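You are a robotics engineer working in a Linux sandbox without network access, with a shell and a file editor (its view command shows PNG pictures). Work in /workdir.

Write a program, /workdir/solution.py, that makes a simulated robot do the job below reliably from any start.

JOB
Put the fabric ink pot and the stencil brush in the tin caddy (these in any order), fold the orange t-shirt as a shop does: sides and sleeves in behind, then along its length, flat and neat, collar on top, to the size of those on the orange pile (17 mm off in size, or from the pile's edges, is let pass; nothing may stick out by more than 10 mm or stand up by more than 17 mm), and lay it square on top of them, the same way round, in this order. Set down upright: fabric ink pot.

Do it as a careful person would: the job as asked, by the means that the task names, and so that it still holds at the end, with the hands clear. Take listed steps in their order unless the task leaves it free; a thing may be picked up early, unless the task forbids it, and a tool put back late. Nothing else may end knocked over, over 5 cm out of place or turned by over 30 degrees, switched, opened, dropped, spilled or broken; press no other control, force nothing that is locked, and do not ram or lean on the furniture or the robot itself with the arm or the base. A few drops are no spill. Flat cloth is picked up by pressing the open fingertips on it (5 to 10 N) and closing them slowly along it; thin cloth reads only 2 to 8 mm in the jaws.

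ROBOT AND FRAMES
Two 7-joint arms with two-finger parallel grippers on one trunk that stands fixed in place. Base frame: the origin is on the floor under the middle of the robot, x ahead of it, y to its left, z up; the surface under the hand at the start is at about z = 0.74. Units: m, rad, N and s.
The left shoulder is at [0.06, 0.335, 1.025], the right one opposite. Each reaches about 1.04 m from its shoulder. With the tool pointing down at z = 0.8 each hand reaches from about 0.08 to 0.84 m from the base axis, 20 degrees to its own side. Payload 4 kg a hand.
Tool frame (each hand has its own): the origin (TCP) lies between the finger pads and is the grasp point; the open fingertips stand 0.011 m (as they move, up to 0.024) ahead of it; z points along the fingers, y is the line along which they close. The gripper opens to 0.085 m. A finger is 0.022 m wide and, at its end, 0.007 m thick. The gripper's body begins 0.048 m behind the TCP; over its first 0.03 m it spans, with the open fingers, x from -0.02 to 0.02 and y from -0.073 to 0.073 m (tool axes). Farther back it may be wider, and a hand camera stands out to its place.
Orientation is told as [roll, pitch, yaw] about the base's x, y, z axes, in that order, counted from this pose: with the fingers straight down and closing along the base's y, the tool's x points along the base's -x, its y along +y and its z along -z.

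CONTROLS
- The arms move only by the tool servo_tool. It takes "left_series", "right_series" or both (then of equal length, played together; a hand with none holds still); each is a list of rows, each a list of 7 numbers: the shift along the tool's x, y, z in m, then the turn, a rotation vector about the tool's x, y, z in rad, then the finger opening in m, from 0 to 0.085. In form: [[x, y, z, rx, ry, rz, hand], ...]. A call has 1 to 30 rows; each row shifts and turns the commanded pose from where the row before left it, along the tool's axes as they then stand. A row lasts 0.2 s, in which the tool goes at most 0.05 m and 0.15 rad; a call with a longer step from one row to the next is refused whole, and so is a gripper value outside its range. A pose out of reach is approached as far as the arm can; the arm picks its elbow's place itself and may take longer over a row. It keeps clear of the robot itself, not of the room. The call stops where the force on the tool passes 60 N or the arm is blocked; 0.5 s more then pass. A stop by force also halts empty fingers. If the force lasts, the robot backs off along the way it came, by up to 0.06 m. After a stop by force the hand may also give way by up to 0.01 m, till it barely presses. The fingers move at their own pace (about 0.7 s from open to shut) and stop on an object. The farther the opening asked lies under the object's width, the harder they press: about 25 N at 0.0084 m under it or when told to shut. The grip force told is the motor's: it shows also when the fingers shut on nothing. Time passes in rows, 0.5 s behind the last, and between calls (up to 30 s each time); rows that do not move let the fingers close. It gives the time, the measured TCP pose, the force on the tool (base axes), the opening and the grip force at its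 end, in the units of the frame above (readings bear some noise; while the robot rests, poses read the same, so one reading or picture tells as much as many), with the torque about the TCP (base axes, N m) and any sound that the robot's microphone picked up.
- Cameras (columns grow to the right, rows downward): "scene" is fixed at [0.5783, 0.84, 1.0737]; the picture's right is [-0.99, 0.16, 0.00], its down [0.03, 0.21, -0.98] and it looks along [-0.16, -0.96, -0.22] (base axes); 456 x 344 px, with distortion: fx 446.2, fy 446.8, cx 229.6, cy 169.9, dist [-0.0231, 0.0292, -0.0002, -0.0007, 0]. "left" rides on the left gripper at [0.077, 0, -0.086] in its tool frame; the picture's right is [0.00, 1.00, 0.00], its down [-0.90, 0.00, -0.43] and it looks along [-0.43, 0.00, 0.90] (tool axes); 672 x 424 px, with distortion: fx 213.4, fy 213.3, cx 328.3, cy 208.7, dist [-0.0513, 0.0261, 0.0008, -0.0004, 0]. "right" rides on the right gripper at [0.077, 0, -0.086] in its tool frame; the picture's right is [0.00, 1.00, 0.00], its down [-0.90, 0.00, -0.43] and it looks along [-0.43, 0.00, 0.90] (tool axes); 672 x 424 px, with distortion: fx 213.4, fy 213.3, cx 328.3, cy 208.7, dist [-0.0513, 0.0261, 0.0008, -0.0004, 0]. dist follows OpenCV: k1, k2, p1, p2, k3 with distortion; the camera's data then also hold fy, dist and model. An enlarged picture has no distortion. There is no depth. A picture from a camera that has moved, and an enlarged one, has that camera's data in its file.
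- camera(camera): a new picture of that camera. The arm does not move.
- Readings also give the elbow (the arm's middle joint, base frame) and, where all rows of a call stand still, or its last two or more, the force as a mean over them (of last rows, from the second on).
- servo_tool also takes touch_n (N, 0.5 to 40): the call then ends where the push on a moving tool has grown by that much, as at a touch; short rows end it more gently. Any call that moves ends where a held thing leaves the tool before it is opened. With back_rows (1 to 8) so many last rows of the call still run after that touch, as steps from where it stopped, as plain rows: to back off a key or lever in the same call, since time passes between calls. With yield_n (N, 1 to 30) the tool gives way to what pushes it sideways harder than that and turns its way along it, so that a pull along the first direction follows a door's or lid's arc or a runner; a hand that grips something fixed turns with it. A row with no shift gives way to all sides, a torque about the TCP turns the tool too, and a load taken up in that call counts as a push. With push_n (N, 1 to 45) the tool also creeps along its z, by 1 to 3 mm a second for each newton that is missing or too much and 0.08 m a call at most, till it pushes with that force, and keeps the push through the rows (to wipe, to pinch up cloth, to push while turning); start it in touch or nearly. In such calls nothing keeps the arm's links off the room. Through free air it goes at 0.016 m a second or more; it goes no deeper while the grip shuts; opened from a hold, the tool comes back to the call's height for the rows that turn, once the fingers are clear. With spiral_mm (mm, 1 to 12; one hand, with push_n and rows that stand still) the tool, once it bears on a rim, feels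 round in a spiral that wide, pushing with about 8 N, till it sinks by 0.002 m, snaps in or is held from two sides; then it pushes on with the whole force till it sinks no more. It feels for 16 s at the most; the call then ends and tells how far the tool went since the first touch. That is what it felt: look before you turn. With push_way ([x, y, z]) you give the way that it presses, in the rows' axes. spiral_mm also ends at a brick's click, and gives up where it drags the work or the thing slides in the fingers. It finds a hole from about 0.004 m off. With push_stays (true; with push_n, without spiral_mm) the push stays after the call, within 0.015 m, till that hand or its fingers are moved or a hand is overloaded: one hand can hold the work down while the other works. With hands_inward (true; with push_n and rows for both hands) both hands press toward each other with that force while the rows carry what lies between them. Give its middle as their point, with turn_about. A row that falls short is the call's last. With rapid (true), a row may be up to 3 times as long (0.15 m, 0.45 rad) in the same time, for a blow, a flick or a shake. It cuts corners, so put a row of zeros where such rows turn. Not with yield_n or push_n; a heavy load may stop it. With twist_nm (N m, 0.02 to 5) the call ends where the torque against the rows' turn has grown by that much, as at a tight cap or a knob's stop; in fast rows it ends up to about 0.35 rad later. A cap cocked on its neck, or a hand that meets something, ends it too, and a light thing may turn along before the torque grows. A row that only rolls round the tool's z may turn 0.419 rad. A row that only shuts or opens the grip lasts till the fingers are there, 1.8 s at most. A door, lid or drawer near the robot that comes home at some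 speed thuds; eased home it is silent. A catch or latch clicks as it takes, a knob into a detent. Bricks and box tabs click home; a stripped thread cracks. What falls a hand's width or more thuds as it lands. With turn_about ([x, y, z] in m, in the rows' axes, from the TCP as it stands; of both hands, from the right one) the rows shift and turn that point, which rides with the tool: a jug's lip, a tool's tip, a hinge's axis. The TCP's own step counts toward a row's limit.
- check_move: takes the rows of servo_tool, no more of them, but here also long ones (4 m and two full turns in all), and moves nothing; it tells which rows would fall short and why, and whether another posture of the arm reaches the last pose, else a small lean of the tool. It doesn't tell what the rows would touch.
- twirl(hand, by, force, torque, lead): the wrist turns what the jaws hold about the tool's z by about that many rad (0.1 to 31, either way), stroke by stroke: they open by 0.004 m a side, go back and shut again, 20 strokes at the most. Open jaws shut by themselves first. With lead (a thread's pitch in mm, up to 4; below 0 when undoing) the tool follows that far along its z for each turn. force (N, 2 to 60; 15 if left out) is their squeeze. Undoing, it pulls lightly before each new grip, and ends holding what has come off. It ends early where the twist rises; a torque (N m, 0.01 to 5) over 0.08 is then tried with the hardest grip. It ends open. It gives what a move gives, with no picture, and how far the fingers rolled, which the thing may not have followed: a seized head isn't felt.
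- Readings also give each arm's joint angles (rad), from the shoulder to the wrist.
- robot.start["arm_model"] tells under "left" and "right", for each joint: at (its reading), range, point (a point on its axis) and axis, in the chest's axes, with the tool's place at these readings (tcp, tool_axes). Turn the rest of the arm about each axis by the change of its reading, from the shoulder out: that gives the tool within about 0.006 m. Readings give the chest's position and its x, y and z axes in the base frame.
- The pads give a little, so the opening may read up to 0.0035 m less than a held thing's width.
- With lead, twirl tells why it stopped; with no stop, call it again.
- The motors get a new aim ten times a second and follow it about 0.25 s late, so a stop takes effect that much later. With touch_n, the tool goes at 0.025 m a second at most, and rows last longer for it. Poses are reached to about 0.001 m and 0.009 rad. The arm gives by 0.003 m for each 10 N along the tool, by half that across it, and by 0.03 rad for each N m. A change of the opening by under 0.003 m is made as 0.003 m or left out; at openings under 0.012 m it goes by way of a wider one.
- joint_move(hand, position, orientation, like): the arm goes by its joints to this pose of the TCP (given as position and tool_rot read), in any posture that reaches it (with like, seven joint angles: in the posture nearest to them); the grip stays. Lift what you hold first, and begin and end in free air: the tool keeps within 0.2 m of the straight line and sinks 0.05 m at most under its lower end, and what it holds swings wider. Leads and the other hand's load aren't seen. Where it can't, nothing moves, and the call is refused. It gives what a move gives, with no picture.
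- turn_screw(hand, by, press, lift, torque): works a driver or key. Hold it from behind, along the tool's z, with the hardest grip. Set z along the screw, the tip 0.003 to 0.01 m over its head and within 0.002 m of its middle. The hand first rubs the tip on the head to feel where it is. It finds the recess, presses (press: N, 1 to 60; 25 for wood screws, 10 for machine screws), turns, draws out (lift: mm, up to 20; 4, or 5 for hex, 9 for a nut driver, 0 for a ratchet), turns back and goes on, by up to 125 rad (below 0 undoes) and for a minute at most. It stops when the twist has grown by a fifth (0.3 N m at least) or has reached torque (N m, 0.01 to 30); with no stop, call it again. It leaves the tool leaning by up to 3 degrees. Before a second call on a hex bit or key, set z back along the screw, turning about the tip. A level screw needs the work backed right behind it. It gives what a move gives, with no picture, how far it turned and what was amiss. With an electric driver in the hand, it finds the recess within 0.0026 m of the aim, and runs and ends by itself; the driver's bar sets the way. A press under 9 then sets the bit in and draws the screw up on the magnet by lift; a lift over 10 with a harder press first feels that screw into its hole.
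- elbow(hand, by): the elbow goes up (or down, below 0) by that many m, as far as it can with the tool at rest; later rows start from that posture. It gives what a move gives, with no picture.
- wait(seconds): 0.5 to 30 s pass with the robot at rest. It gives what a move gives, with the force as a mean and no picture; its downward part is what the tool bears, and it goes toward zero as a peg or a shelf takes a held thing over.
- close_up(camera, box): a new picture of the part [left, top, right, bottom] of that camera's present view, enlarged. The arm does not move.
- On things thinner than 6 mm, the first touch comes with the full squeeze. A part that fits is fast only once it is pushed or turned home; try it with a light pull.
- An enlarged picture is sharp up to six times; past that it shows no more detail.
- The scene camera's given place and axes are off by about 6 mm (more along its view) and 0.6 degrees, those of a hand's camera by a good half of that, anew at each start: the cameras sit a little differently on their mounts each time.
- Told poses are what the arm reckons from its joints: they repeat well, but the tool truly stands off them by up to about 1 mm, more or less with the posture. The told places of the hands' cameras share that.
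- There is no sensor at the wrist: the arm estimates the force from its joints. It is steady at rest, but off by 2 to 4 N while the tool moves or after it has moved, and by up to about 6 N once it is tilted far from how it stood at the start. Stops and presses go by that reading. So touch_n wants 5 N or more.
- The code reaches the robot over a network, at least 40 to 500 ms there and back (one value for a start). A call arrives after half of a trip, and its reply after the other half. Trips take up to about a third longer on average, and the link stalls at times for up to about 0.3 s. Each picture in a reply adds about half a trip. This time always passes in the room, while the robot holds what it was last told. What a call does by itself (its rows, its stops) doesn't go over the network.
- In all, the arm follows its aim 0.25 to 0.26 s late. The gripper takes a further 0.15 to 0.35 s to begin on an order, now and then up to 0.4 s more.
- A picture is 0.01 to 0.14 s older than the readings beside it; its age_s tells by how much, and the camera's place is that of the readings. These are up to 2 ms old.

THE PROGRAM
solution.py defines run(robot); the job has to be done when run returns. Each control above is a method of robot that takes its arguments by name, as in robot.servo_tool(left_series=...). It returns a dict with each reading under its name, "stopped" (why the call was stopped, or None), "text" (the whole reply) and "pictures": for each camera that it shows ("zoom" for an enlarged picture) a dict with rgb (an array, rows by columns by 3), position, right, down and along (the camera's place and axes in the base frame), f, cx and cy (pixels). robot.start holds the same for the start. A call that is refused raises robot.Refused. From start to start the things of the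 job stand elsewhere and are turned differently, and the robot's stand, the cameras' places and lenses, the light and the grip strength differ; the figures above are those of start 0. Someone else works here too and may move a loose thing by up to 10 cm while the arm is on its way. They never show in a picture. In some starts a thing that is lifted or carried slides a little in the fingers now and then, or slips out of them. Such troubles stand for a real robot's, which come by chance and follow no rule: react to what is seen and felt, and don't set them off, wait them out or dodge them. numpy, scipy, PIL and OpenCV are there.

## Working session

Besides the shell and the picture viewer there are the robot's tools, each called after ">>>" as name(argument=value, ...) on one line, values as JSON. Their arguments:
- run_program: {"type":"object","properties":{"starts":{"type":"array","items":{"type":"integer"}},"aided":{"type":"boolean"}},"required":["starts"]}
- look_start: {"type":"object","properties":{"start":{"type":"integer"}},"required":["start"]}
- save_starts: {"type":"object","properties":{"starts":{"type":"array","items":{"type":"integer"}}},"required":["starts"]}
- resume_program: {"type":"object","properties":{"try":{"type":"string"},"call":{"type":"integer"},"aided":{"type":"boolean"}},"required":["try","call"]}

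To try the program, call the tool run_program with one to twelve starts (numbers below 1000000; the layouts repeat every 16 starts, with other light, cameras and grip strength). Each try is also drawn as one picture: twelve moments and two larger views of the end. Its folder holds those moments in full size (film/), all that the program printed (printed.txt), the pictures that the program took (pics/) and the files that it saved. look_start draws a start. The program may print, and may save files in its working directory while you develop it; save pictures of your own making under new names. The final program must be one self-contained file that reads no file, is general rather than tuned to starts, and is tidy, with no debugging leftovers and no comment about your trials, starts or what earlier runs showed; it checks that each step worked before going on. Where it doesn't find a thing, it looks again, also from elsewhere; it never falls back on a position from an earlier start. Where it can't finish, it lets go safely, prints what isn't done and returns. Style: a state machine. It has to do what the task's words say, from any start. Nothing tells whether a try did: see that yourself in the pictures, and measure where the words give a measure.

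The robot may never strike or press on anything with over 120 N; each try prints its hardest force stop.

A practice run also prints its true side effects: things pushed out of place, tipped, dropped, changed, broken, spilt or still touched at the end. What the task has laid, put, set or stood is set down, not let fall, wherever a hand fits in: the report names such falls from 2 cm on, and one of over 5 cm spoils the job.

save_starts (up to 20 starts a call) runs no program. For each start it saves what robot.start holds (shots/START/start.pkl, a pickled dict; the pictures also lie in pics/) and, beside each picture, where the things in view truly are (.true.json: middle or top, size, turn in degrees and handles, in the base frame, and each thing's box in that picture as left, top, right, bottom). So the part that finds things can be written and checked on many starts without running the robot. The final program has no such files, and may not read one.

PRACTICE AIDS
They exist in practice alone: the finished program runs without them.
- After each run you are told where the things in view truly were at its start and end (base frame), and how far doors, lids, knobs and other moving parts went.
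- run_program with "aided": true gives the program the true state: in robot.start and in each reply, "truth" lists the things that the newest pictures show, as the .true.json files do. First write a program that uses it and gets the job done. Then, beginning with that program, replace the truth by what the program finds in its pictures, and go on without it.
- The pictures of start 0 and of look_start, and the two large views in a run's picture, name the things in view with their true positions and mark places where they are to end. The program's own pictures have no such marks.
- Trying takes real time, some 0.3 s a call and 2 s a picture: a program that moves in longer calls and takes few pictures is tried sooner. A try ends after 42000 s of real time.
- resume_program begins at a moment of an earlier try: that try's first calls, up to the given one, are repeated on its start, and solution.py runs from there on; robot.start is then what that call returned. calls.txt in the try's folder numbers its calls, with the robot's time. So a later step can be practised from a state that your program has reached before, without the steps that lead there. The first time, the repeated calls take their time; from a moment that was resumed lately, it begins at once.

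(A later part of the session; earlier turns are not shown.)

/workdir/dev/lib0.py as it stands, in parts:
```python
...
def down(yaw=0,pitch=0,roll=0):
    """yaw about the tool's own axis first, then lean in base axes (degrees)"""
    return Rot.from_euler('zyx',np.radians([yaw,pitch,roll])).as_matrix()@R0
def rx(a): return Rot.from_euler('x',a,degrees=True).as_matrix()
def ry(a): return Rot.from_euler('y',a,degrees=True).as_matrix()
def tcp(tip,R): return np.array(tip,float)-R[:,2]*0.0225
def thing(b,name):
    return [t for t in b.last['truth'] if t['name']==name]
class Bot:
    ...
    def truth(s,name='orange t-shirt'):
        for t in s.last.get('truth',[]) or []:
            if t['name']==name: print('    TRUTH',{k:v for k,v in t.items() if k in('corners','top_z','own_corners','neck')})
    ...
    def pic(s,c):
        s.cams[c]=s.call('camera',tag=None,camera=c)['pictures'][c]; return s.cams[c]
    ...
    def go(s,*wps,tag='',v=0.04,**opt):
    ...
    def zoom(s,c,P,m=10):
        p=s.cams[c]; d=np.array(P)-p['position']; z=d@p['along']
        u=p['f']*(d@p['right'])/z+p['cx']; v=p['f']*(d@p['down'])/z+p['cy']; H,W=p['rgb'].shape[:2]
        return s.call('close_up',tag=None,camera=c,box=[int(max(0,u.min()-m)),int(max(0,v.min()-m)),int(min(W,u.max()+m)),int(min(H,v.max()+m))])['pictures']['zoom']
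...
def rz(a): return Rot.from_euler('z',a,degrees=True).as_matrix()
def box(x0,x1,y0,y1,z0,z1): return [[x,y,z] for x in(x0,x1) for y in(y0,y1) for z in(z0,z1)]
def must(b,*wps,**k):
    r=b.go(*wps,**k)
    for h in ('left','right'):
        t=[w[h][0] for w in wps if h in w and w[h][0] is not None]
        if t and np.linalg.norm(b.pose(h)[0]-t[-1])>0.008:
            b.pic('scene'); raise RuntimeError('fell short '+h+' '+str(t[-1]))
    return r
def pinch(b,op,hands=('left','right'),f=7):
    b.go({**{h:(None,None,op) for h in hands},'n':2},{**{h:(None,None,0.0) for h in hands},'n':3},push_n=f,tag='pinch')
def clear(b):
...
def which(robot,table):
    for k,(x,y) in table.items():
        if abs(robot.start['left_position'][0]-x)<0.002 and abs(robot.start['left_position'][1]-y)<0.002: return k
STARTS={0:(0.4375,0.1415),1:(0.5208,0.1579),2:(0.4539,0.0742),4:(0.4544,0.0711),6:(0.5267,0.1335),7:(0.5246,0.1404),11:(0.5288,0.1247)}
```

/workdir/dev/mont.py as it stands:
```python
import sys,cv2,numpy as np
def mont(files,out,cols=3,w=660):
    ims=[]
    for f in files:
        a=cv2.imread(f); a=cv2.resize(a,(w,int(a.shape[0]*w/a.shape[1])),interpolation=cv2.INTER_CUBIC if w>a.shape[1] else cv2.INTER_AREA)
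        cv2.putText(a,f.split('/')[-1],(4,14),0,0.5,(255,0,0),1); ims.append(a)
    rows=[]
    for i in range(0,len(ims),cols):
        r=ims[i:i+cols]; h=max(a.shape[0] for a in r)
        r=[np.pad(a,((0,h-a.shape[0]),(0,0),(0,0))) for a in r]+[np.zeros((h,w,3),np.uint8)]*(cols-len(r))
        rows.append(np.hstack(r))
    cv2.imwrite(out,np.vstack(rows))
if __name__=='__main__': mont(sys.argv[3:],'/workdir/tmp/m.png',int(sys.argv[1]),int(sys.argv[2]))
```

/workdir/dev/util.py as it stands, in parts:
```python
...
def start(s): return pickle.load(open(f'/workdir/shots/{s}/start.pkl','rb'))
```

View /workdir/tmp/m.png

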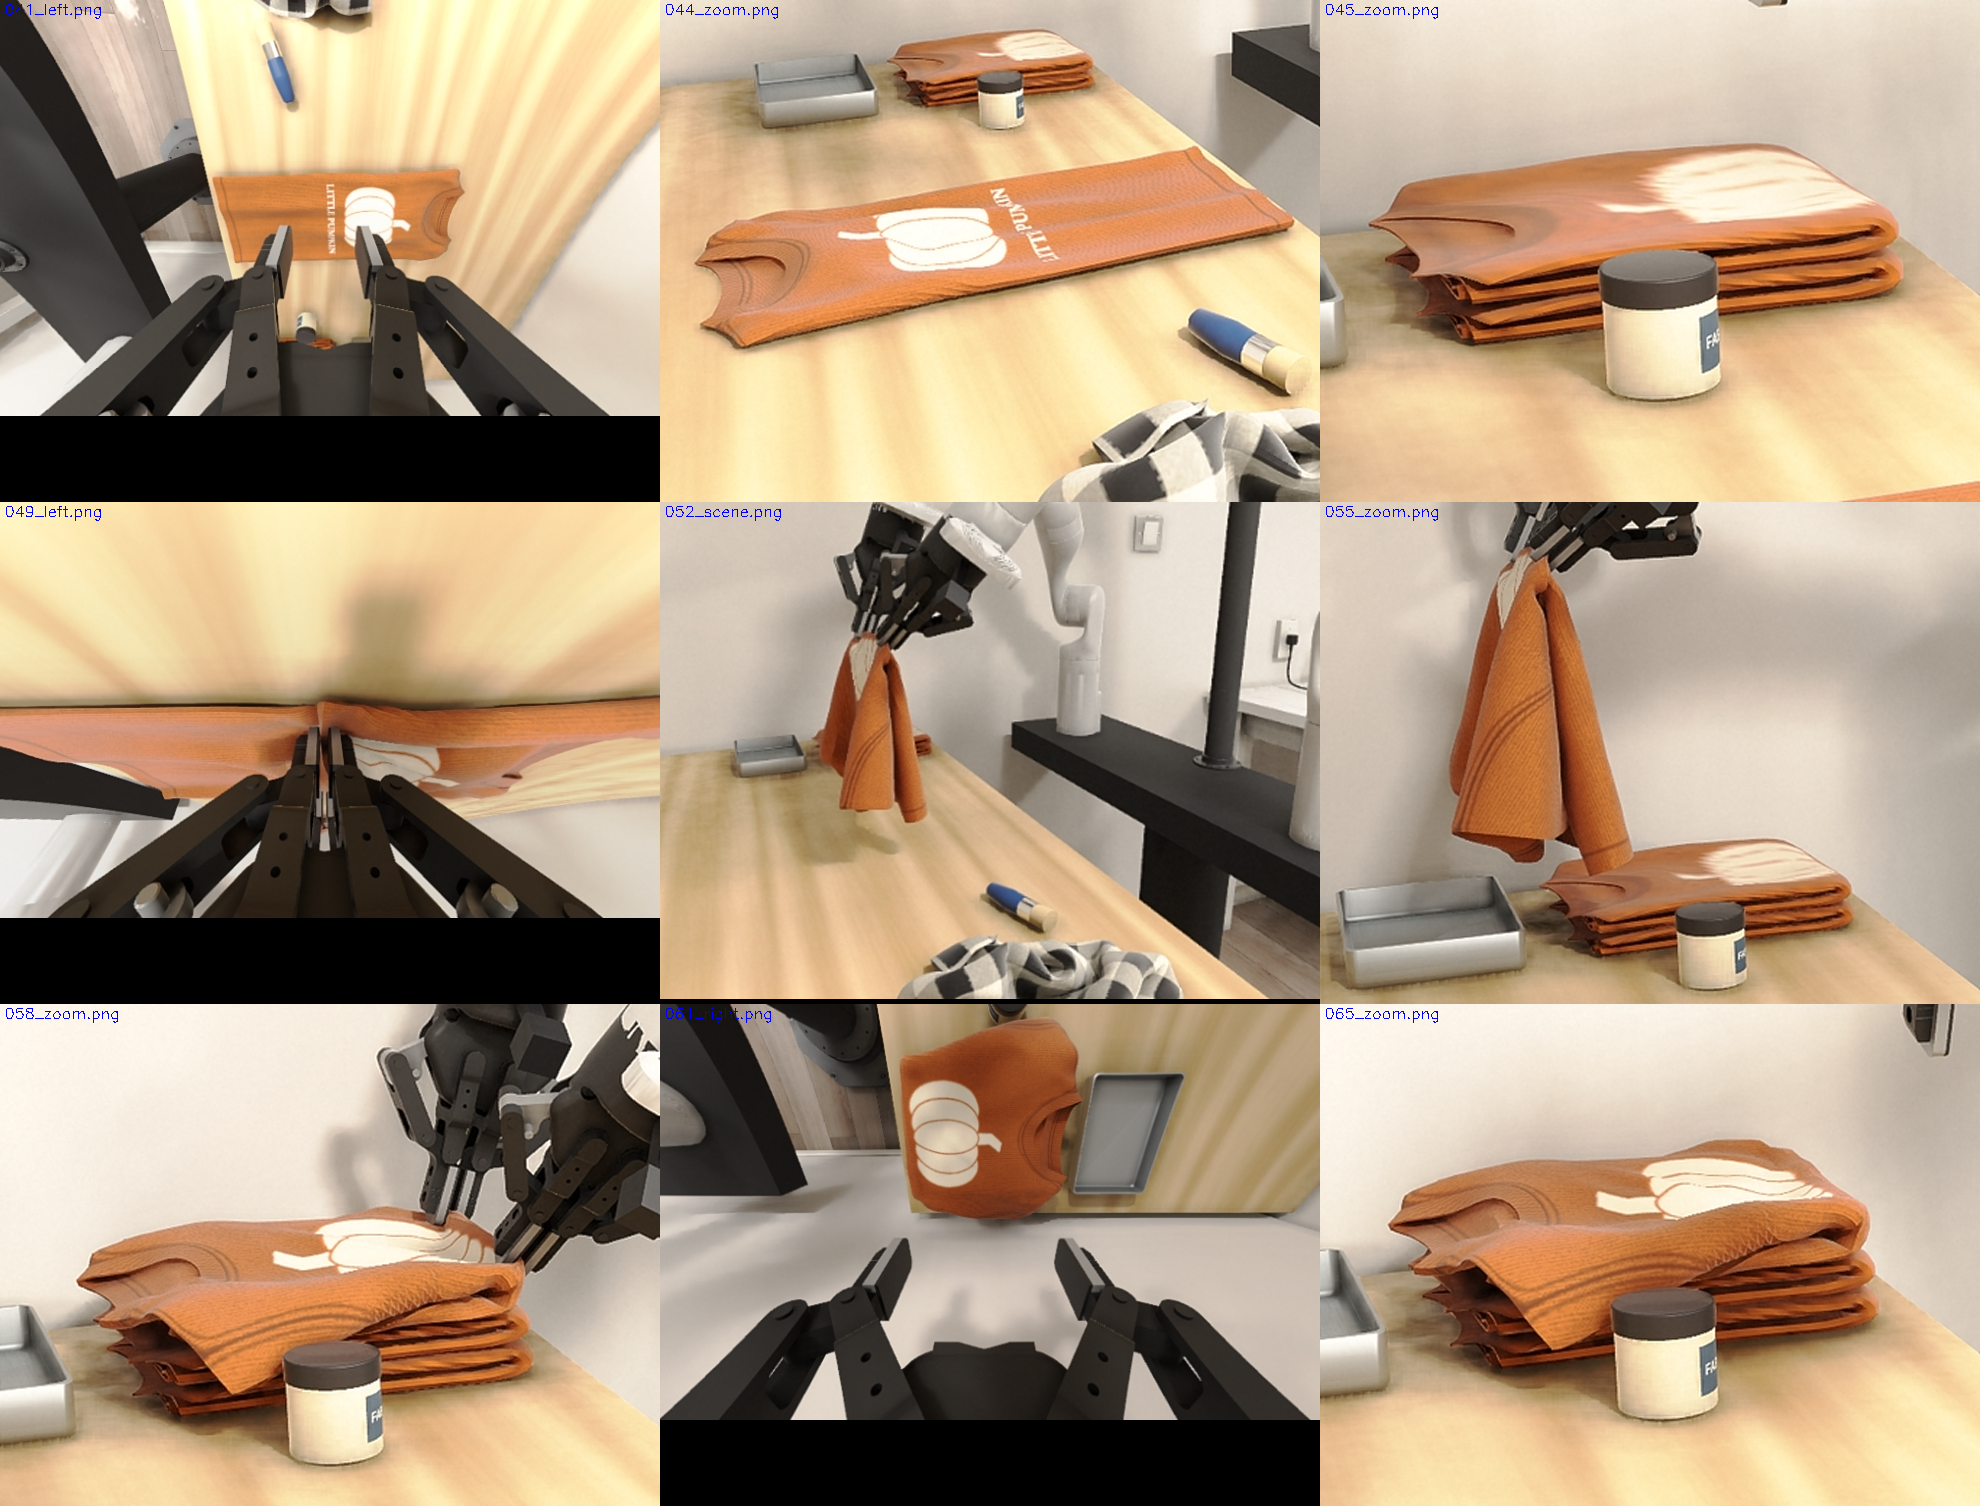

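```bash
cd /workdir; ls runs/006_start1/pics | grep png; python3 dev/mont.py 3 660 runs/006_start0/pics/0{28_left,29_right,30_scene}.png $(ls runs/006_start1/pics/*.png | tail -3); cat runs/003_start12/solution.py | tail -45
```

```text
000_left.png
000_right.png
000_scene.png
021_left.png
024_scene.png
027_scene.png
029_left.png
030_right.png
031_scene.png
            k={}
            for h,L in P.items():
                p,R=s.pose(h); rows=[]
                for q,Q,g in L[i:i+30]:
                    d=R.T@(q-p); rv=Rot.from_matrix(R.T@Q).as_rotvec()
                    d*=min(1,0.0499/(np.linalg.norm(d)+1e-12)); rv*=min(1,0.149/(np.linalg.norm(rv)+1e-12))
                    rows.append([*map(float,d),*map(float,rv),float(np.clip(g,0,0.085))]); p=p+R@d; R=R@Rot.from_rotvec(rv).as_matrix()
                k[h+'_series']=rows; s.grip[h]=rows[-1][6]
            r=s.call('servo_tool',tag=tag,**k,**opt)
            if r['stopped']: break
        return r
def shirt(b):
    for t in b.last['truth']:
        if t['name']=='orange t-shirt': return t
def tipz(deg,w=0.04):
    a=np.radians(abs(deg)); return 0.0225*np.cos(a)+0.011*np.sin(a)
def tcp(tip,R): return np.array(tip)-R[:,2]*0.0225
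def side(b,yf,s,xn,xf,op,roll,y_top,y_end,H):
    """s=+1: flap on +y side"""
    RL=down(0,-30); RR=down(0,0)
    zl=0.7445+0.0055; zr=0.7445
    def both(y,z,g=None,ro=0,**k):
        A=down(0,-30,ro); B=down(0,0,ro)
        return {'left':(tcp([xf,y,zl+z],A),A,g),'right':(tcp([xn,y,zr+z],B),B,g),**k}
    b.go(both(yf,0.10,op),both(yf,0.003,op,v=0.03),tag='approach')
    b.go({'left':(None,None,op),'right':(None,None,op),'n':3},{'left':(None,None,0.0),'right':(None,None,0.0),'n':4},push_n=7,tag='pinch')
    b.pic('left'); b.pic('right'); b.truth()
    b.go(both(yf+(y_top-yf)*0.4,H*0.55),both(y_top,H),v=0.025,tag='lift')
    b.pic('scene'); b.pic('right'); b.truth()
    b.go(both(y_top+s*0.04,H-0.05,ro=-s*roll*0.3),both(y_end-s*0.025,0.04,ro=-s*roll),both(y_end,0.012,ro=-s*roll),v=0.018,tag='lay')
    b.pic('scene'); b.pic('right'); b.truth()
    b.go({'left':(None,None,0.022),'right':(None,None,0.022),'n':1},both(y_end+s*0.05*np.tan(np.radians(roll)),0.06,ro=-s*roll,v=0.02),
         {'left':([0.55,y_end-s*0.09+0.05,1.08],down(0,-10),0.085),'right':([0.42,-0.22,0.95],down(),0.085)},tag='release')
    b.pic('left'); b.pic('scene'); b.truth()
def run(robot):
    b=Bot(robot); b.log('start')
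    var=0 if abs(robot.start['left_position'][0]-0.5208)<0.002 else 1
    op,roll=((0.04,0),(0.028,25))[var]
    b.go({'left':([0.55,0.12,1.05],down(0,-10),0.085),'right':([0.43,-0.15,0.95],down(),0.085)})
    b.pic('left'); t=shirt(b); cy=t['neck'][1]
    yf=cy+0.092
    side(b,yf,1,0.44,0.815,op,roll,yf-0.09,yf+0.08,0.185)
    t=shirt(b); cy=t['neck'][1]; dx=t['neck'][0]-0.849
    yf=cy-0.092
    side(b,yf,-1,0.44+dx,0.815+dx,op,roll,yf+0.16,yf,0.175)
```

View /workdir/tmp/m.png

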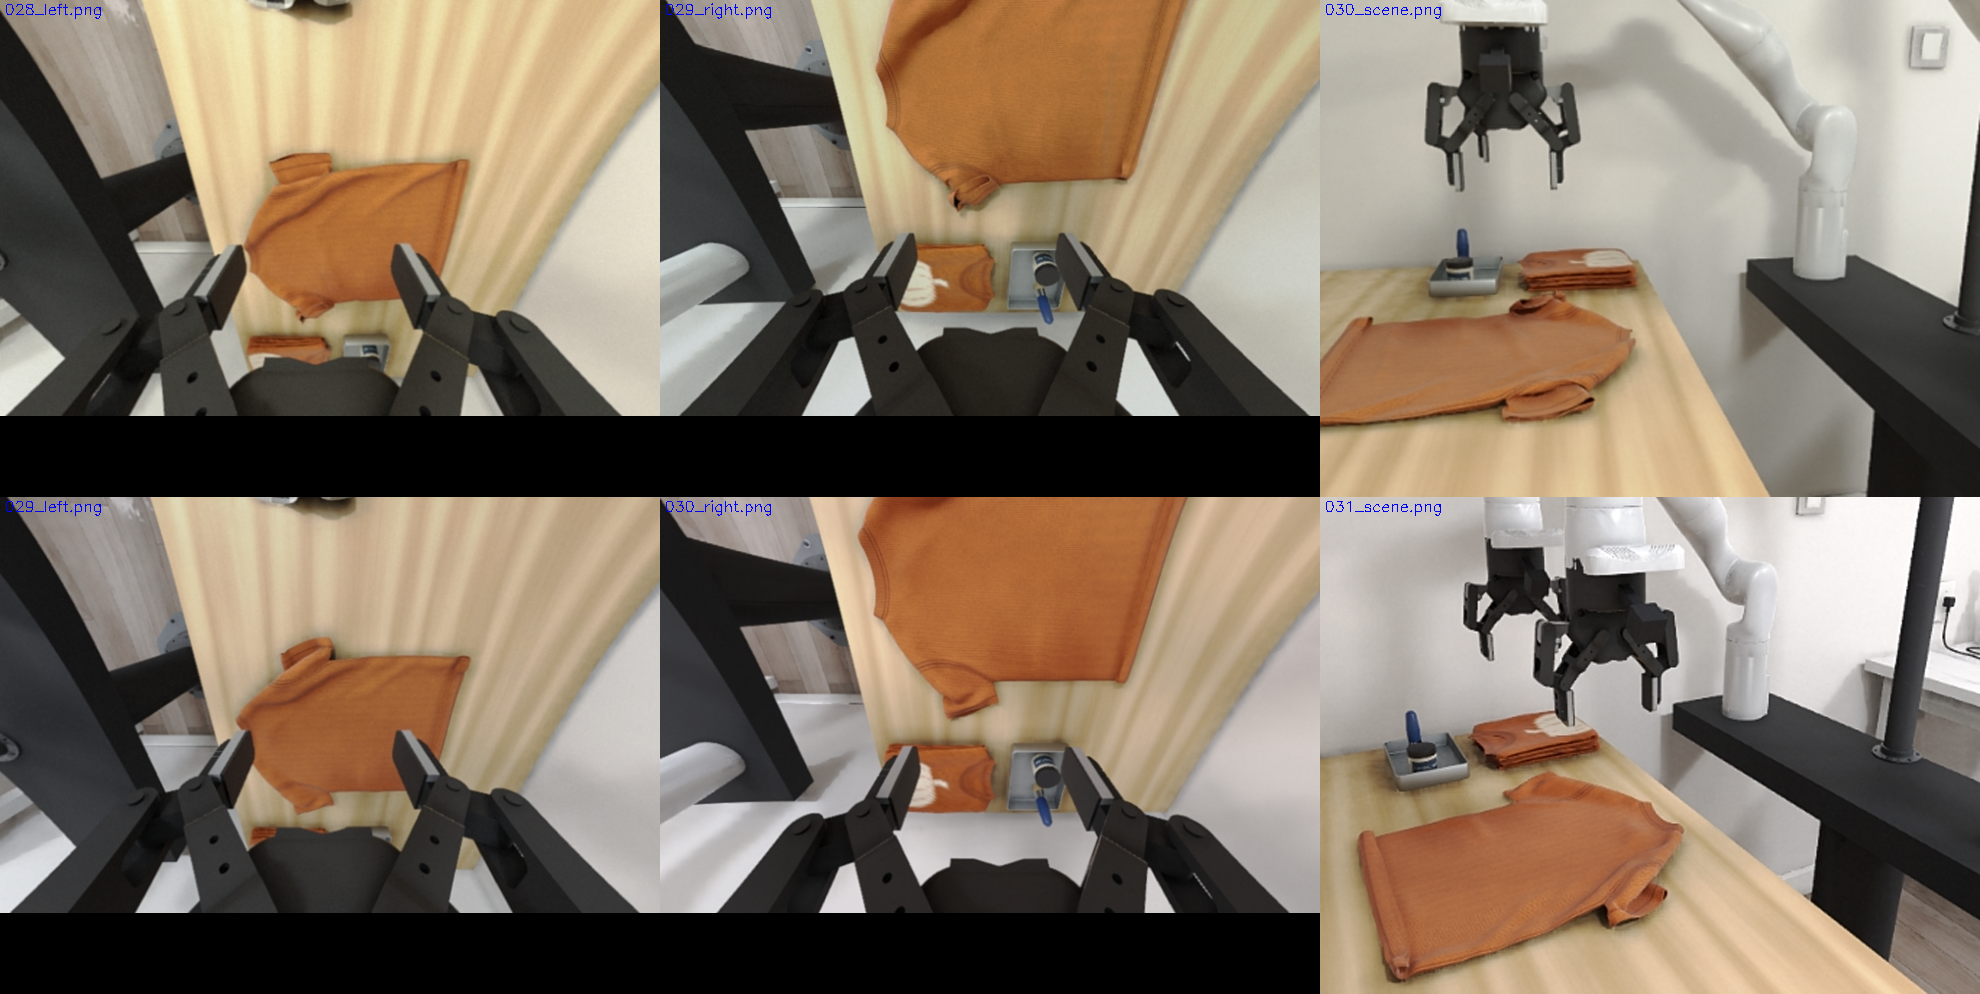

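```bash
cd /workdir; ls runs; tail -12 runs/005*/printed.txt | cut -c1-1500; python3 - <<'E'
import pickle,json
s=pickle.load(open('shots/0/start.pkl','rb'))
print(s['arm_model']['left']['range'], s['arm_model']['right']['range'])
import glob
f=glob.glob('shots/0/pics/*scene.true.json')[0]
for t in (lambda d: d if isinstance(d,list) else d.get('things',d))(json.load(open(f))): print(t)
E
cat dev/kin.py
```

```text
002_start1
003_start1
003_start12
004_start12
005_start12
006_start0
006_start1
006_start7
    TRUTH {'corners': [[0.716, -0.249, 0.851], [0.606, -0.253, 0.819], [0.597, -0.456, 0.948], [0.695, -0.484, 0.858]], 'top_z': 1.033, 'own_corners': [[0.625, -0.274, 0.807], [0.637, -0.423, 0.809], [0.627, -0.461, 0.83], [0.643, -0.29, 0.836]], 'neck': [0.651, -0.352, 0.814]}
[18] t=83.4 real=193 servo_tool lay 
    l [ 0.427 -0.285  0.824] F [0.3, -1.1, -1.1] w 0.0036 gf 3.7 el [0.17 0.03 1.3 ] q [ 1.3  0.9  0.2  1.6 -0.5 -0.  -2.1]
    r [ 0.43  -0.427  0.822] F [-0.4, 2.2, 0.7] w 0.0031 gf 22.9 el [ 0.21 -0.42  1.41] q [-0.5  0.4 -0.2  2.3 -0.3  0.1  2.2]
    TRUTH {'corners': [[0.595, -0.507, 0.747], [0.613, -0.227, 0.78], [0.442, -0.266, 0.801], [0.449, -0.47, 0.786]], 'top_z': 0.817, 'own_corners': [[0.624, -0.281, 0.788], [0.614, -0.423, 0.793], [0.585, -0.454, 0.776], [0.622, -0.299, 0.794]], 'neck': [0.64, -0.366, 0.783]}
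[21] t=85.5 real=211 servo_tool release 
    l [ 0.405 -0.284  0.874] F [0.0, -0.2, -0.7] w 0.0296 gf 0.0 el [0.15 0.05 1.33] q [ 1.3  0.8  0.3  1.6 -0.5  0.2 -2.1]
    r [ 0.409 -0.426  0.872] F [-1.6, 1.2, 0.1] w 0.0299 gf 0.1 el [ 0.16 -0.37  1.43] q [-0.4  0.3 -0.   2.3 -0.2  0.3  2.1]
[22] t=88.4 real=212 servo_tool away 
    l [ 0.45  -0.001  0.95 ] F [0.0, 0.0, 1.4] w 0.0848 gf 0.1 el [0.21 0.23 1.4 ] q [ 0.6  0.4  0.1  1.7 -0.5  0.9 -1.8]
    r [ 0.53  -0.401  0.998] F [-3.2, 0.9, 0.6] w 0.0853 gf 0.0 el [ 0.24 -0.35  1.41] q [-0.1  0.4  0.1  1.5 -0.   1.3  1.8]
    TRUTH {'corners': [[0.614, -0.229, 0.776], [0.44, -0.268, 0.804], [0.443, -0.465, 0.792], [0.596, -0.507, 0.747]], 'top_z': 0.817, 'own_corners': [[0.625, -0.281, 0.787], [0.616, -0.423, 0.792], [0.585, -0.454, 0.776], [0.623, -0.299, 0.794]], 'neck': [0.64, -0.366, 0.783]}
[[-3.05433, 3.05433], [-2.19911, 2.19911], [-3.05433, 3.05433], [0.03491, 2.53073], [-3.05433, 3.05433], [-2.04204, 2.04204], [-3.05433, 3.05433]] [[-3.05433, 3.05433], [-2.19911, 2.19911], [-3.05433, 3.05433], [0.03491, 2.53073], [-3.05433, 3.05433], [-2.04204, 2.04204], [-3.05433, 3.05433]]
{'name': 'fabric ink pot', 'centre': [0.51, -0.214, 0.766], 'size': [0.048, 0.048, 0.052], 'yaw': -98.0, 'tilt': 0, 'foot_top_z': [0.74, 0.792], 'box': [179, 186, 199, 212]}
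{'name': 'tin caddy', 'top': [0.735, -0.365, 0.743], 'size': [0.156, 0.106], 'yaw': -90.0}
{'name': 'stencil brush', 'centre': [0.545, 0.254, 0.787], 'size': [0.024, 0.024, 0.094], 'yaw': -113.0, 'tilt': 0, 'foot_top_z': [0.74, 0.834], 'box': [178, 247, 196, 313]}
{'name': 'orange t-shirt', 'centre': [0.646, -0.005, 0.742], 'corners': [[0.761, -0.258, 0.743], [0.761, 0.247, 0.743], [0.415, 0.161, 0.742], [0.415, -0.172, 0.742]], 'top_z': 0.748, 'own_corners': [[0.415, 0.161, 0.742], [0.415, -0.172, 0.742], [0.761, -0.258, 0.743], [0.761, 0.247, 0.743]], 'lies_open': 1.0, 'neck': [0.849, -0.005, 0.742], 'box': [1, 206, 261, 319]}
{'name': 'folded orange t-shirt', 'centre': [0.536, -0.36, 0.771], 'size': [0.189, 0.229, 0.021], 'yaw': -89.0, 'tilt': 0, 'foot_top_z': [0.761, 0.782], 'box': [135, 172, 218, 195]}
{'name': 'folded orange t-shirt', 'centre': [0.535, -0.368, 0.75], 'size': [0.189, 0.229, 0.021], 'yaw': -91.0, 'tilt': 0, 'foot_top_z': [0.738, 0.762], 'box': [137, 189, 219, 202]}
{'name': 'tin caddy', 'centre': [0.735, -0.365, 0.755], 'size': [0.17, 0.12, 0.03], 'yaw': -90.0, 'tilt': 0, 'foot_top_z': [0.74, 0.77], 'box': [75, 177, 127, 206]}
import numpy as np, pickle
from scipy.spatial.transform import Rotation as Rot
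from scipy.optimize import least_squares
S=pickle.load(open('/workdir/shots/1/start.pkl','rb')); M=S['arm_model']; C=np.array(S['chest position'])
R0=np.diag([-1.0,1.0,-1.0])
def down(yaw=0,pitch=0,roll=0): return Rot.from_euler('zyx',np.radians([yaw,pitch,roll])).as_matrix()@R0
def fk(h,q):
    m=M[h]; R=np.eye(3); t=np.zeros(3); pts=[]
    for i in range(7):
        p=np.array(m['point'][i]); pts.append(R@p+t+C)
        Q=Rot.from_rotvec(np.array(m['axis'][i])*(q[i]-m['at'][i])).as_matrix()
        t=R@(p-Q@p)+t; R=R@Q
    return R@np.array(m['tcp'])+t+C, R@np.array(m['tool_axes']).T, np.array(pts)
def ik(h,p,R,q0=None):
    m=M[h]; q0=np.array(m['at'] if q0 is None else q0); lo,hi=np.array(m['range']).T; lo=lo.copy();hi=hi.copy(); lo[6]=-10;hi[6]=10
    def f(q):
        a,B,_=fk(h,q); return np.r_[a-p,0.3*Rot.from_matrix(B.T@R).as_rotvec(),0.002*(q-q0)]
    r=least_squares(f,np.clip(q0,lo+1e-3,hi-1e-3),bounds=(lo,hi),max_nfev=60)
    return r.x,np.linalg.norm(r.fun[:6])
if __name__=='__main__':
    np.set_printoptions(precision=2,suppress=True,linewidth=150)
    for h in M:
        _,_,P=fk(h,M[h]['at']); print(h,np.linalg.norm(P[3]-P[1]),np.linalg.norm(P[5]-P[3]),np.linalg.norm(fk(h,M[h]['at'])[0]-P[5]))
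    for x in (0.82,0.87):
        for y,z in((0.17,0.765),(0.09,0.765),(0.04,0.765),(-0.02,0.765),(0.14,0.94),(0.05,0.94),(-0.06,0.94)):
            out=[]
            for a in (15,20,25,30,35,40,45,50,60):
                q,e=ik('left',np.array([x,y,z]),down(0,-a)); out.append(f'{a}:'+(f'q4={q[3]:.2f},q6={q[5]:.2f}' if e<0.001 else '--'))
            print(x,y,z,out)
```

```bash
cd /workdir
cat > dev/e5.py <<'E'
def ori(turn=0,tilt=0,lean=0,yaw=180): return rz(turn)@rx(tilt)@ry(-lean)@down(yaw)
def at(p,R,g=None): return (tcp(p,R),R,g)
def sh(b): return thing(b,'orange t-shirt')[0]
def look(b):
    b.pic('left'); b.pic('right'); b.pic('scene'); b.zoom('scene',box(0.38,0.8,-0.25,0.3,0.74,0.8)); b.truth()
def lz(lean): return 0.011*np.sin(np.radians(abs(lean)))
def step1(b,op=0.03,endtilt=10):
    yf=0.087; L=0.19
    def both(x,y,z,turn=0,tilt=0,g=None,far=35,near=8,**k):
        c=np.array([x,y,z]); u=rz(turn)[:,0]
        return {'right':at(c+u*L+[0,0,lz(far)],ori(turn,tilt,far),g),'left':at(c-u*L+[0,0,lz(near)],ori(turn,tilt,near),g),**k}
    must(b,both(0.63,yf,0.83,g=op),both(0.63,yf,0.747,g=op,v=0.03),tag='approach')
    pinch(b,op)
    must(b,both(0.62,0.02,0.90,-5),both(0.60,0.0,1.02,-25,10),both(0.58,0.02,1.11,-55,25,far=30),both(0.66,0.04,1.115,-90,40,far=25),both(0.78,0.04,1.10,-90,40,far=25),v=0.03,tag='lift')
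    b.pic('scene'); b.truth()
    must(b,both(0.755,0.04,1.08,-90,40,far=25),both(0.45,0.04,0.79,-90,20,far=25),both(0.42,0.04,0.757,-90,endtilt,far=25),v=0.028,tag='lay')
    b.pic('scene'); b.truth()
    b.go({'left':(None,None,0.022),'right':(None,None,0.022),'n':1},both(0.41,0.04,0.81,-90,endtilt,far=25,v=0.02),
         {'left':at([0.55,0.22,0.96],ori(-90),0.085),'right':at([0.58,-0.13,0.96],ori(-90),0.085)},tag='release')
    look(b)
def step2(b,op=0.03,xf=None):
    t=sh(b); c=np.array(t['own_corners']); hem=c[:2][np.argmax(c[:2,0])]; tip=c[2:][np.argmax(c[2:,0])]
    xf=0.5*((hem[0]-0.1665)+t['neck'][0])+0.0945
    P={'left':hem+[-op/2+0.003,-0.016,0],'right':tip+[-op/2-0.004,0.008,0]}
    lean={'left':0,'right':-12}
    def w(a,z=0,tilt=0,g=None,dx=0,**k):
        o={}
        for h,p in P.items():
            r=p[0]-xf
            o[h]=at([p[0]-a*(2*r-0.012)+dx,p[1],0.747+lz(lean[h])+z+(r-0.01)*min(1,2.2*min(a,1-a))],ori(-90,tilt,lean[h]),g)
        return {**o,**k}
    must(b,w(0,0.06,g=op),w(0,g=op,v=0.03),tag='approach2')
    pinch(b,op); b.pic('left'); b.pic('right')
    must(b,w(0.05,0.008),w(0.45,0.005,15),w(0.55,0.005,20),w(1,0.018,35),v=0.022,tag='fold2')
    b.pic('scene'); b.truth()
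    b.go({'left':(None,None,0.02),'right':(None,None,0.02),'n':1},w(1,0.035,35,dx=-0.03,v=0.015),w(1,0.08,25,dx=-0.04),
         {'left':at([0.5,0.22,0.96],ori(-90),0.085),'right':at([0.52,-0.13,0.96],ori(-90),0.085)},tag='release2')
    look(b)
def run(robot):
    b=Bot(robot); s=which(robot,STARTS)
    clear(b)
    must(b,{'right':at([0.72,-0.05,0.92],ori(0,0,30)),'left':at([0.44,0.2,0.92],ori(0,0,8))},tag='ready')
    step1(b,{0:0.03,1:0.036,2:0.024}[s])
    step2(b,{0:0.03,1:0.022,2:0.036}[s])
E
sed -n '/^def rz/,/^STARTS/p' dev/e4.py >/dev/null; cat dev/lib0.py dev/e5.py > solution.py
```

```text
(no output)
```

>>> run_program(starts=[0,1,2], aided=true)

```text
start 0: the program crashed; ended at 60 s after 13 calls; force stops 0; side effects: print tee is still touched; picture: runs/007_start0/film.png
truly, at the start (base frame, m): fabric ink pot middle [0.51, -0.214, 0.766], turned -98.0 degrees; tin caddy top [0.735, -0.365, 0.743], turned -90.0 degrees; stencil brush middle [0.545, 0.254, 0.787], turned -113.0 degrees; orange t-shirt middle [0.646, -0.005, 0.742], its own corners (two of the hem, then the upper outer ends) [[0.415, 0.161, 0.742], [0.415, -0.172, 0.742], [0.761, -0.258, 0.743], [0.761, 0.247, 0.743]], the middle of its top edge [0.849, -0.005, 0.742], 100% lying open; folded orange t-shirt middle [0.536, -0.36, 0.771], turned -89.0 degrees; folded orange t-shirt middle [0.535, -0.368, 0.75], turned -91.0 degrees; tin caddy middle [0.735, -0.365, 0.755], turned -90.0 degrees
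truly, at the end (base frame, m): fabric ink pot middle [0.745, -0.323, 0.77], turned 172.0 degrees; tin caddy top [0.735, -0.363, 0.743], turned -90.0 degrees; stencil brush middle [0.748, -0.398, 0.791], turned -163.0 degrees; orange t-shirt middle [0.641, -0.024, 0.77], its own corners (two of the hem, then the upper outer ends) [[0.409, 0.067, 0.777], [0.411, -0.158, 0.742], [0.76, -0.237, 0.743], [0.759, 0.112, 0.741]], the middle of its top edge [0.842, 0.005, 0.767], 70% lying open; tin caddy middle [0.735, -0.363, 0.755], turned -90.0 degrees; folded orange t-shirt middle [0.536, -0.36, 0.771], turned -89.0 degrees
 -0.3  0.7  0.2]
[8] t=44.3 real=41 servo_tool cleared 
    r [ 0.499 -0.2    0.979] F [0.5, -0.6, -1.2] w 0.0853 gf 0.1 el [ 0.21 -0.24  1.41] q [ 0.6  0.4  0.4  1.6 -0.2  1.2 -0.1]
[9] t=46.6 real=43 servo_tool ready 
    l [0.438 0.2   0.941] F [-1.1, 1.4, 1.6] w 0.0853 gf 0.1 el [0.17 0.31 1.43] q [ 0.2  0.3 -0.2  1.9  0.1  0.8 -0.5]
    r [ 0.71  -0.05   0.939] F [-1.2, -0.3, -0.2] w 0.0853 gf 0.0 el [ 0.28 -0.14  1.33] q [ 0.7  0.8  0.4  1.3 -0.1  0.7 -0.4]
[10] t=49.5 real=48 servo_tool approach 
    l [0.437 0.088 0.77 ] F [-0.9, -0.4, 1.9] w 0.0299 gf 0.2 el [0.3  0.21 1.35] q [ 0.5  0.7 -0.2  2.   0.5  0.4 -1.1]
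    r [0.808 0.086 0.772] F [-0.3, -0.2, 1.8] w 0.0302 gf 0.1 el [ 0.36 -0.05  1.12] q [ 0.8  1.3  0.5  0.6 -0.2  0.8 -0.7]
[11] t=56.9 real=203 servo_tool pinch 
    l [0.439 0.087 0.767] F [-0.6, 0.1, 6.8] w 0.0036 gf 24.8 el [0.3  0.21 1.35] q [ 0.5  0.7 -0.2  2.   0.5  0.4 -1.1]
    r [0.816 0.088 0.768] F [-2.7, -0.8, 6.9] w 0.0029 gf 24.4 el [ 0.37 -0.06  1.1 ] q [ 0.7  1.4  0.5  0.5 -0.2  0.8 -0.7]
[12] t=59.9 real=284 servo_tool lift 
    l [0.431 0.058 0.858] F [0.2, -1.2, 0.5] w 0.0036 gf 24.5 el [0.32 0.3  1.36] q [ 0.1  0.7 -0.8  1.8  0.8  0.9 -1.3]
    r [0.801 0.031 0.866] F [1.7, 1.2, -1.1] w 0.0029 gf 23.5 el [ 0.34 -0.07  1.2 ] q [ 0.8  1.1  0.5  0.8 -0.1  0.8 -0.6]
    !! left hand out of reach, approached as far as the arm can: row 4 (row 4: the arm would meet the other arm; short by 0.011 m and 0.0 rad)
Traceback (most recent call last):
  File "solution.py", line 164, in run
    step1(b,{0:0.03,1:0.036,2:0.024}[s])
    ~~~~~^^^^^^^^^^^^^^^^^^^^^^^^^^^^^^^
  File "solution.py", line 135, in step1
    must(b,both(0.62,0.02,0.90,-5),both(0.60,0.0,1.02,-25,10),both(0.58,0.02,1.11,-55,25,far=30),both(0.66,0.04,1.115,-90,40,far=25),both(0.78,0.04,1.10,-90,40,far=25),v=0.03,tag='lift')
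    ~~~~^^^^^^^^^^^^^^^^^^^^^^^^^^^^^^^^^^^^^^^^^^^^^^^^^^^^^^^^^^^^^^^^^^^^^^^^^^^^^^^^^^^^^^^^^^^^^^^^^^^^^^^^^^^^^^^^^^^^^^^^^^^^^^^^^^^^^^^^^^^^^^^^^^^^^^^^^^^^^^^^^^^^^^^^^^^^^^^^^^
  File "solution.py", line 102, in must
    b.pic('scene'); raise RuntimeError('fell short '+h+' '+str(t[-1]))
                    ^^^^^^^^^^^^^^^^^^^^^^^^^^^^^^^^^^^^^^^^^^^^^^^^^^
RuntimeError: fell short left [0.76567803 0.23313139 1.11859916]

start 1: the program crashed; ended at 90 s after 26 calls; force stops 0; side effects: none; picture: runs/007_start1/film.png
truly, at the start (base frame, m): fabric ink pot middle [0.573, -0.209, 0.766], turned -89.0 degrees; tin caddy top [0.735, -0.365, 0.743], turned -90.0 degrees; stencil brush middle [0.595, 0.273, 0.787], turned -57.0 degrees; orange t-shirt middle [0.646, -0.005, 0.742], its own corners (two of the hem, then the upper outer ends) [[0.415, 0.161, 0.742], [0.415, -0.172, 0.742], [0.761, -0.258, 0.743], [0.761, 0.247, 0.743]], the middle of its top edge [0.849, -0.005, 0.742], 100% lying open; folded orange t-shirt middle [0.536, -0.36, 0.771], turned -89.0 degrees; folded orange t-shirt middle [0.535, -0.368, 0.75], turned -91.0 degrees; checked napkin middle [0.607, 0.469, 0.76], its own corners [[0.706, 0.527, 0.741], [0.653, 0.406, 0.741], [0.652, 0.416, 0.756], [0.493, 0.545, 0.741]], 28% lying open; tin caddy middle [0.735, -0.365, 0.755], turned -90.0 degrees
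truly, at the end (base frame, m): fabric ink pot middle [0.744, -0.326, 0.77], turned -179.0 degrees; stencil brush middle [0.745, -0.4, 0.791], turned -108.0 degrees; orange t-shirt middle [0.533, 0.027, 0.744], its own corners (two of the hem, then the upper outer ends) [[0.485, 0.256, 0.748], [0.652, 0.254, 0.742], [0.737, -0.083, 0.741], [0.571, -0.089, 0.748]], the middle of its top edge [0.504, -0.17, 0.742], 76% lying open; checked napkin middle [0.607, 0.469, 0.76], its own corners [[0.706, 0.527, 0.741], [0.653, 0.406, 0.741], [0.652, 0.416, 0.756], [0.493, 0.545, 0.741]], 28% lying open; tin caddy middle [0.735, -0.364, 0.755], turned -90.0 degrees; folded orange t-shirt middle [0.536, -0.36, 0.771], turned -89.0 degrees; folded orange t-shirt middle [0.535, -0.368, 0.75], turned -91.0 degrees
_corners': [[0.475, 0.255, 0.748], [0.648, 0.255, 0.742], [0.736, -0.083, 0.746], [0.563, -0.093, 0.749]], 'neck': [0.495, -0.174, 0.742]}
[16] t=75.5 real=438 servo_tool release 
    l [0.551 0.221 0.982] F [-1.4, 1.6, -0.4] w 0.0853 gf 0.0 el [0.38 0.48 1.26] q [-0.4  1.  -1.5  1.4  1.   1.7  0.6]
    r [ 0.58  -0.13   0.982] F [-0.6, -0.6, -1.1] w 0.0853 gf 0.1 el [ 0.27 -0.15  1.34] q [ 0.7  0.7  0.7  1.2 -0.5  1.4 -1.6]
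    TRUTH {'corners': [[0.736, -0.083, 0.746], [0.655, 0.255, 0.751], [0.4, 0.251, 0.744], [0.418, -0.171, 0.754]], 'top_z': 0.762, 'own_corners': [[0.475, 0.254, 0.748], [0.648, 0.255, 0.742], [0.736, -0.083, 0.746], [0.563, -0.093, 0.748]], 'neck': [0.496, -0.174, 0.742]}
[21] t=80.4 real=449 servo_tool approach2 
    l [0.64  0.24  0.769] F [-0.5, 1.1, -0.8] w 0.0224 gf 0.1 el [0.44 0.48 1.12] q [-0.3  1.3 -1.3  1.3  1.3  1.4  0.7]
    r [ 0.722 -0.081  0.771] F [0.7, -0.8, -0.9] w 0.0224 gf 0.0 el [ 0.42 -0.17  1.17] q [ 0.4  1.2  0.5  0.7 -0.8  1.3 -1.6]
[22] t=87.4 real=518 servo_tool pinch 
    l [0.641 0.239 0.766] F [-0.6, 1.5, 6.9] w 0.0054 gf 3.3 el [0.44 0.48 1.12] q [-0.3  1.4 -1.3  1.3  1.3  1.4  0.7]
    r [ 0.722 -0.077  0.768] F [-1.6, -2.2, 7.0] w 0.0 gf 21.9 el [ 0.42 -0.17  1.16] q [ 0.4  1.2  0.5  0.7 -0.7  1.3 -1.6]
[25] t=89.9 real=542 servo_tool fold2 stopped in row 4 (left hand): the held thing left the tool; the commanded pose is now the 
    l [0.624 0.239 0.785] F [0.0, 0.9, -0.3] w 0.0 gf 20.0 el [0.43 0.49 1.15] q [-0.4  1.3 -1.3  1.4  1.3  1.3  0.6]
    r [ 0.683 -0.082  0.812] F [-1.1, -1.0, 0.6] w 0.0 gf 22.0 el [ 0.38 -0.16  1.24] q [ 0.5  1.   0.5  1.1 -0.7  1.1 -1.5]
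Traceback (most recent call last):
  File "solution.py", line 165, in run
    step2(b,{0:0.03,1:0.022,2:0.036}[s])
    ~~~~~^^^^^^^^^^^^^^^^^^^^^^^^^^^^^^^
  File "solution.py", line 155, in step2
    must(b,w(0.05,0.008),w(0.45,0.005,15),w(0.55,0.005,20),w(1,0.018,35),v=0.022,tag='fold2')
    ~~~~^^^^^^^^^^^^^^^^^^^^^^^^^^^^^^^^^^^^^^^^^^^^^^^^^^^^^^^^^^^^^^^^^^^^^^^^^^^^^^^^^^^^^
  File "solution.py", line 102, in must
    b.pic('scene'); raise RuntimeError('fell short '+h+' '+str(t[-1]))
                    ^^^^^^^^^^^^^^^^^^^^^^^^^^^^^^^^^^^^^^^^^^^^^^^^^^
RuntimeError: fell short left [0.52559453 0.239      0.78343092]

start 2: the program ran to its end; ended at 97 s after 31 calls; force stops 0; side effects: none; picture: runs/007_start2/film.png
truly, at the start (base frame, m): fabric ink pot middle [0.564, -0.206, 0.766], turned -87.0 degrees; tin caddy top [0.735, -0.365, 0.743], turned -90.0 degrees; stencil brush middle [0.5, 0.181, 0.787], turned -96.0 degrees; orange t-shirt middle [0.646, -0.005, 0.742], its own corners (two of the hem, then the upper outer ends) [[0.415, 0.162, 0.742], [0.415, -0.171, 0.742], [0.761, -0.257, 0.743], [0.761, 0.247, 0.743]], the middle of its top edge [0.849, -0.005, 0.742], 100% lying open; folded orange t-shirt middle [0.536, -0.36, 0.771], turned -89.0 degrees; folded orange t-shirt middle [0.535, -0.368, 0.75], turned -91.0 degrees; tin caddy middle [0.735, -0.365, 0.755], turned -90.0 degrees
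truly, at the end (base frame, m): fabric ink pot middle [0.745, -0.324, 0.77], turned -177.0 degrees; stencil brush middle [0.747, -0.399, 0.791], turned -146.0 degrees; orange t-shirt middle [0.522, 0.012, 0.751], its own corners (two of the hem, then the upper outer ends) [[0.496, 0.239, 0.744], [0.555, 0.201, 0.755], [0.492, -0.082, 0.758], [0.576, -0.078, 0.745]], the middle of its top edge [0.512, -0.182, 0.742], 50% lying open; folded orange t-shirt middle [0.536, -0.36, 0.771], turned -89.0 degrees; folded orange t-shirt middle [0.535, -0.368, 0.75], turned -91.0 degrees; checked napkin middle [0.607, 0.469, 0.76], its own corners [[0.706, 0.527, 0.741], [0.652, 0.406, 0.741], [0.652, 0.416, 0.756], [0.493, 0.545, 0.741]], 28% lying open; tin caddy middle [0.735, -0.363, 0.755], turned -90.0 degrees
 0.742], [0.719, 0.167, 0.758], [0.421, 0.257, 0.755], [0.424, -0.173, 0.745]], 'top_z': 0.781, 'own_corners': [[0.479, 0.237, 0.744], [0.664, 0.201, 0.742], [0.738, -0.09, 0.742], [0.563, -0.082, 0.749]], 'neck': [0.496, -0.181, 0.745]}
[16] t=71.3 real=365 servo_tool release 
    l [0.55  0.22  0.983] F [0.6, 0.7, -0.2] w 0.0852 gf 0.2 el [0.34 0.46 1.31] q [-0.4  0.8 -1.3  1.4  0.8  1.5  0.7]
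    r [ 0.581 -0.128  0.982] F [2.6, -3.6, -2.0] w 0.0852 gf 0.0 el [ 0.27 -0.15  1.34] q [ 0.7  0.7  0.7  1.2 -0.4  1.4 -1.6]
    TRUTH {'corners': [[0.738, -0.09, 0.742], [0.721, 0.166, 0.756], [0.415, 0.255, 0.75], [0.442, -0.189, 0.742]], 'top_z': 0.781, 'own_corners': [[0.482, 0.237, 0.744], [0.664, 0.201, 0.742], [0.738, -0.09, 0.742], [0.564, -0.082, 0.748]], 'neck': [0.498, -0.182, 0.743]}
[21] t=75.9 real=375 servo_tool approach2 
    l [0.649 0.185 0.769] F [1.0, 2.2, 1.4] w 0.0364 gf 0.1 el [0.45 0.41 1.17] q [-0.2  1.2 -1.1  1.2  1.   1.3  0.7]
    r [ 0.717 -0.089  0.771] F [3.1, -2.4, -1.0] w 0.0364 gf 0.1 el [ 0.42 -0.17  1.18] q [ 0.4  1.2  0.5  0.8 -0.7  1.2 -1.6]
[22] t=83.7 real=446 servo_tool pinch 
    l [0.65  0.185 0.766] F [1.1, 1.0, 7.1] w 0.0036 gf 8.8 el [0.45 0.41 1.17] q [-0.2  1.2 -1.1  1.2  1.   1.3  0.7]
    r [ 0.717 -0.085  0.767] F [1.2, -1.6, 6.2] w 0.0027 gf 3.6 el [ 0.42 -0.17  1.17] q [ 0.4  1.2  0.5  0.8 -0.7  1.2 -1.6]
[25] t=89.2 real=500 servo_tool fold2 
    l [0.535 0.186 0.781] F [1.3, -0.5, 0.4] w 0.0036 gf 9.6 el [0.4  0.39 1.27] q [-0.2  1.  -0.9  2.2  2.1  1.  -0.7]
    r [ 0.467 -0.087  0.778] F [3.9, -2.8, -1.1] w 0.0024 gf 2.7 el [ 0.35 -0.24  1.32] q [ 0.3  0.8 -0.5  2.4 -0.7 -0.8 -1.4]
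    TRUTH {'corners': [[0.593, -0.166, 0.751], [0.594, 0.232, 0.748], [0.428, 0.253, 0.751], [0.456, -0.19, 0.742]], 'top_z': 0.788, 'own_corners': [[0.496, 0.239, 0.744], [0.55, 0.201, 0.761], [0.488, -0.084, 0.758], [0.576, -0.078, 0.745]], 'neck': [0.512, -0.182, 0.742]}
[27] t=95.7 real=527 servo_tool release2 
    l [0.499 0.22  0.983] F [-0.2, -0.7, 0.3] w 0.0852 gf 0.1 el [0.32 0.48 1.32] q [-0.5  0.8 -1.4  1.5  0.8  1.5  0.6]
    r [ 0.521 -0.129  0.982] F [1.1, -0.3, -0.7] w 0.0852 gf 0.2 el [ 0.31 -0.35  1.36] q [-0.1  0.7 -0.9  1.4 -2.6 -1.3  0.8]
    TRUTH {'corners': [[0.594, -0.167, 0.746], [0.595, 0.232, 0.748], [0.428, 0.253, 0.751], [0.456, -0.19, 0.742]], 'top_z': 0.782, 'own_corners': [[0.496, 0.239, 0.744], [0.555, 0.201, 0.755], [0.492, -0.082, 0.758], [0.576, -0.078, 0.745]], 'neck': [0.512, -0.182, 0.742]}
```

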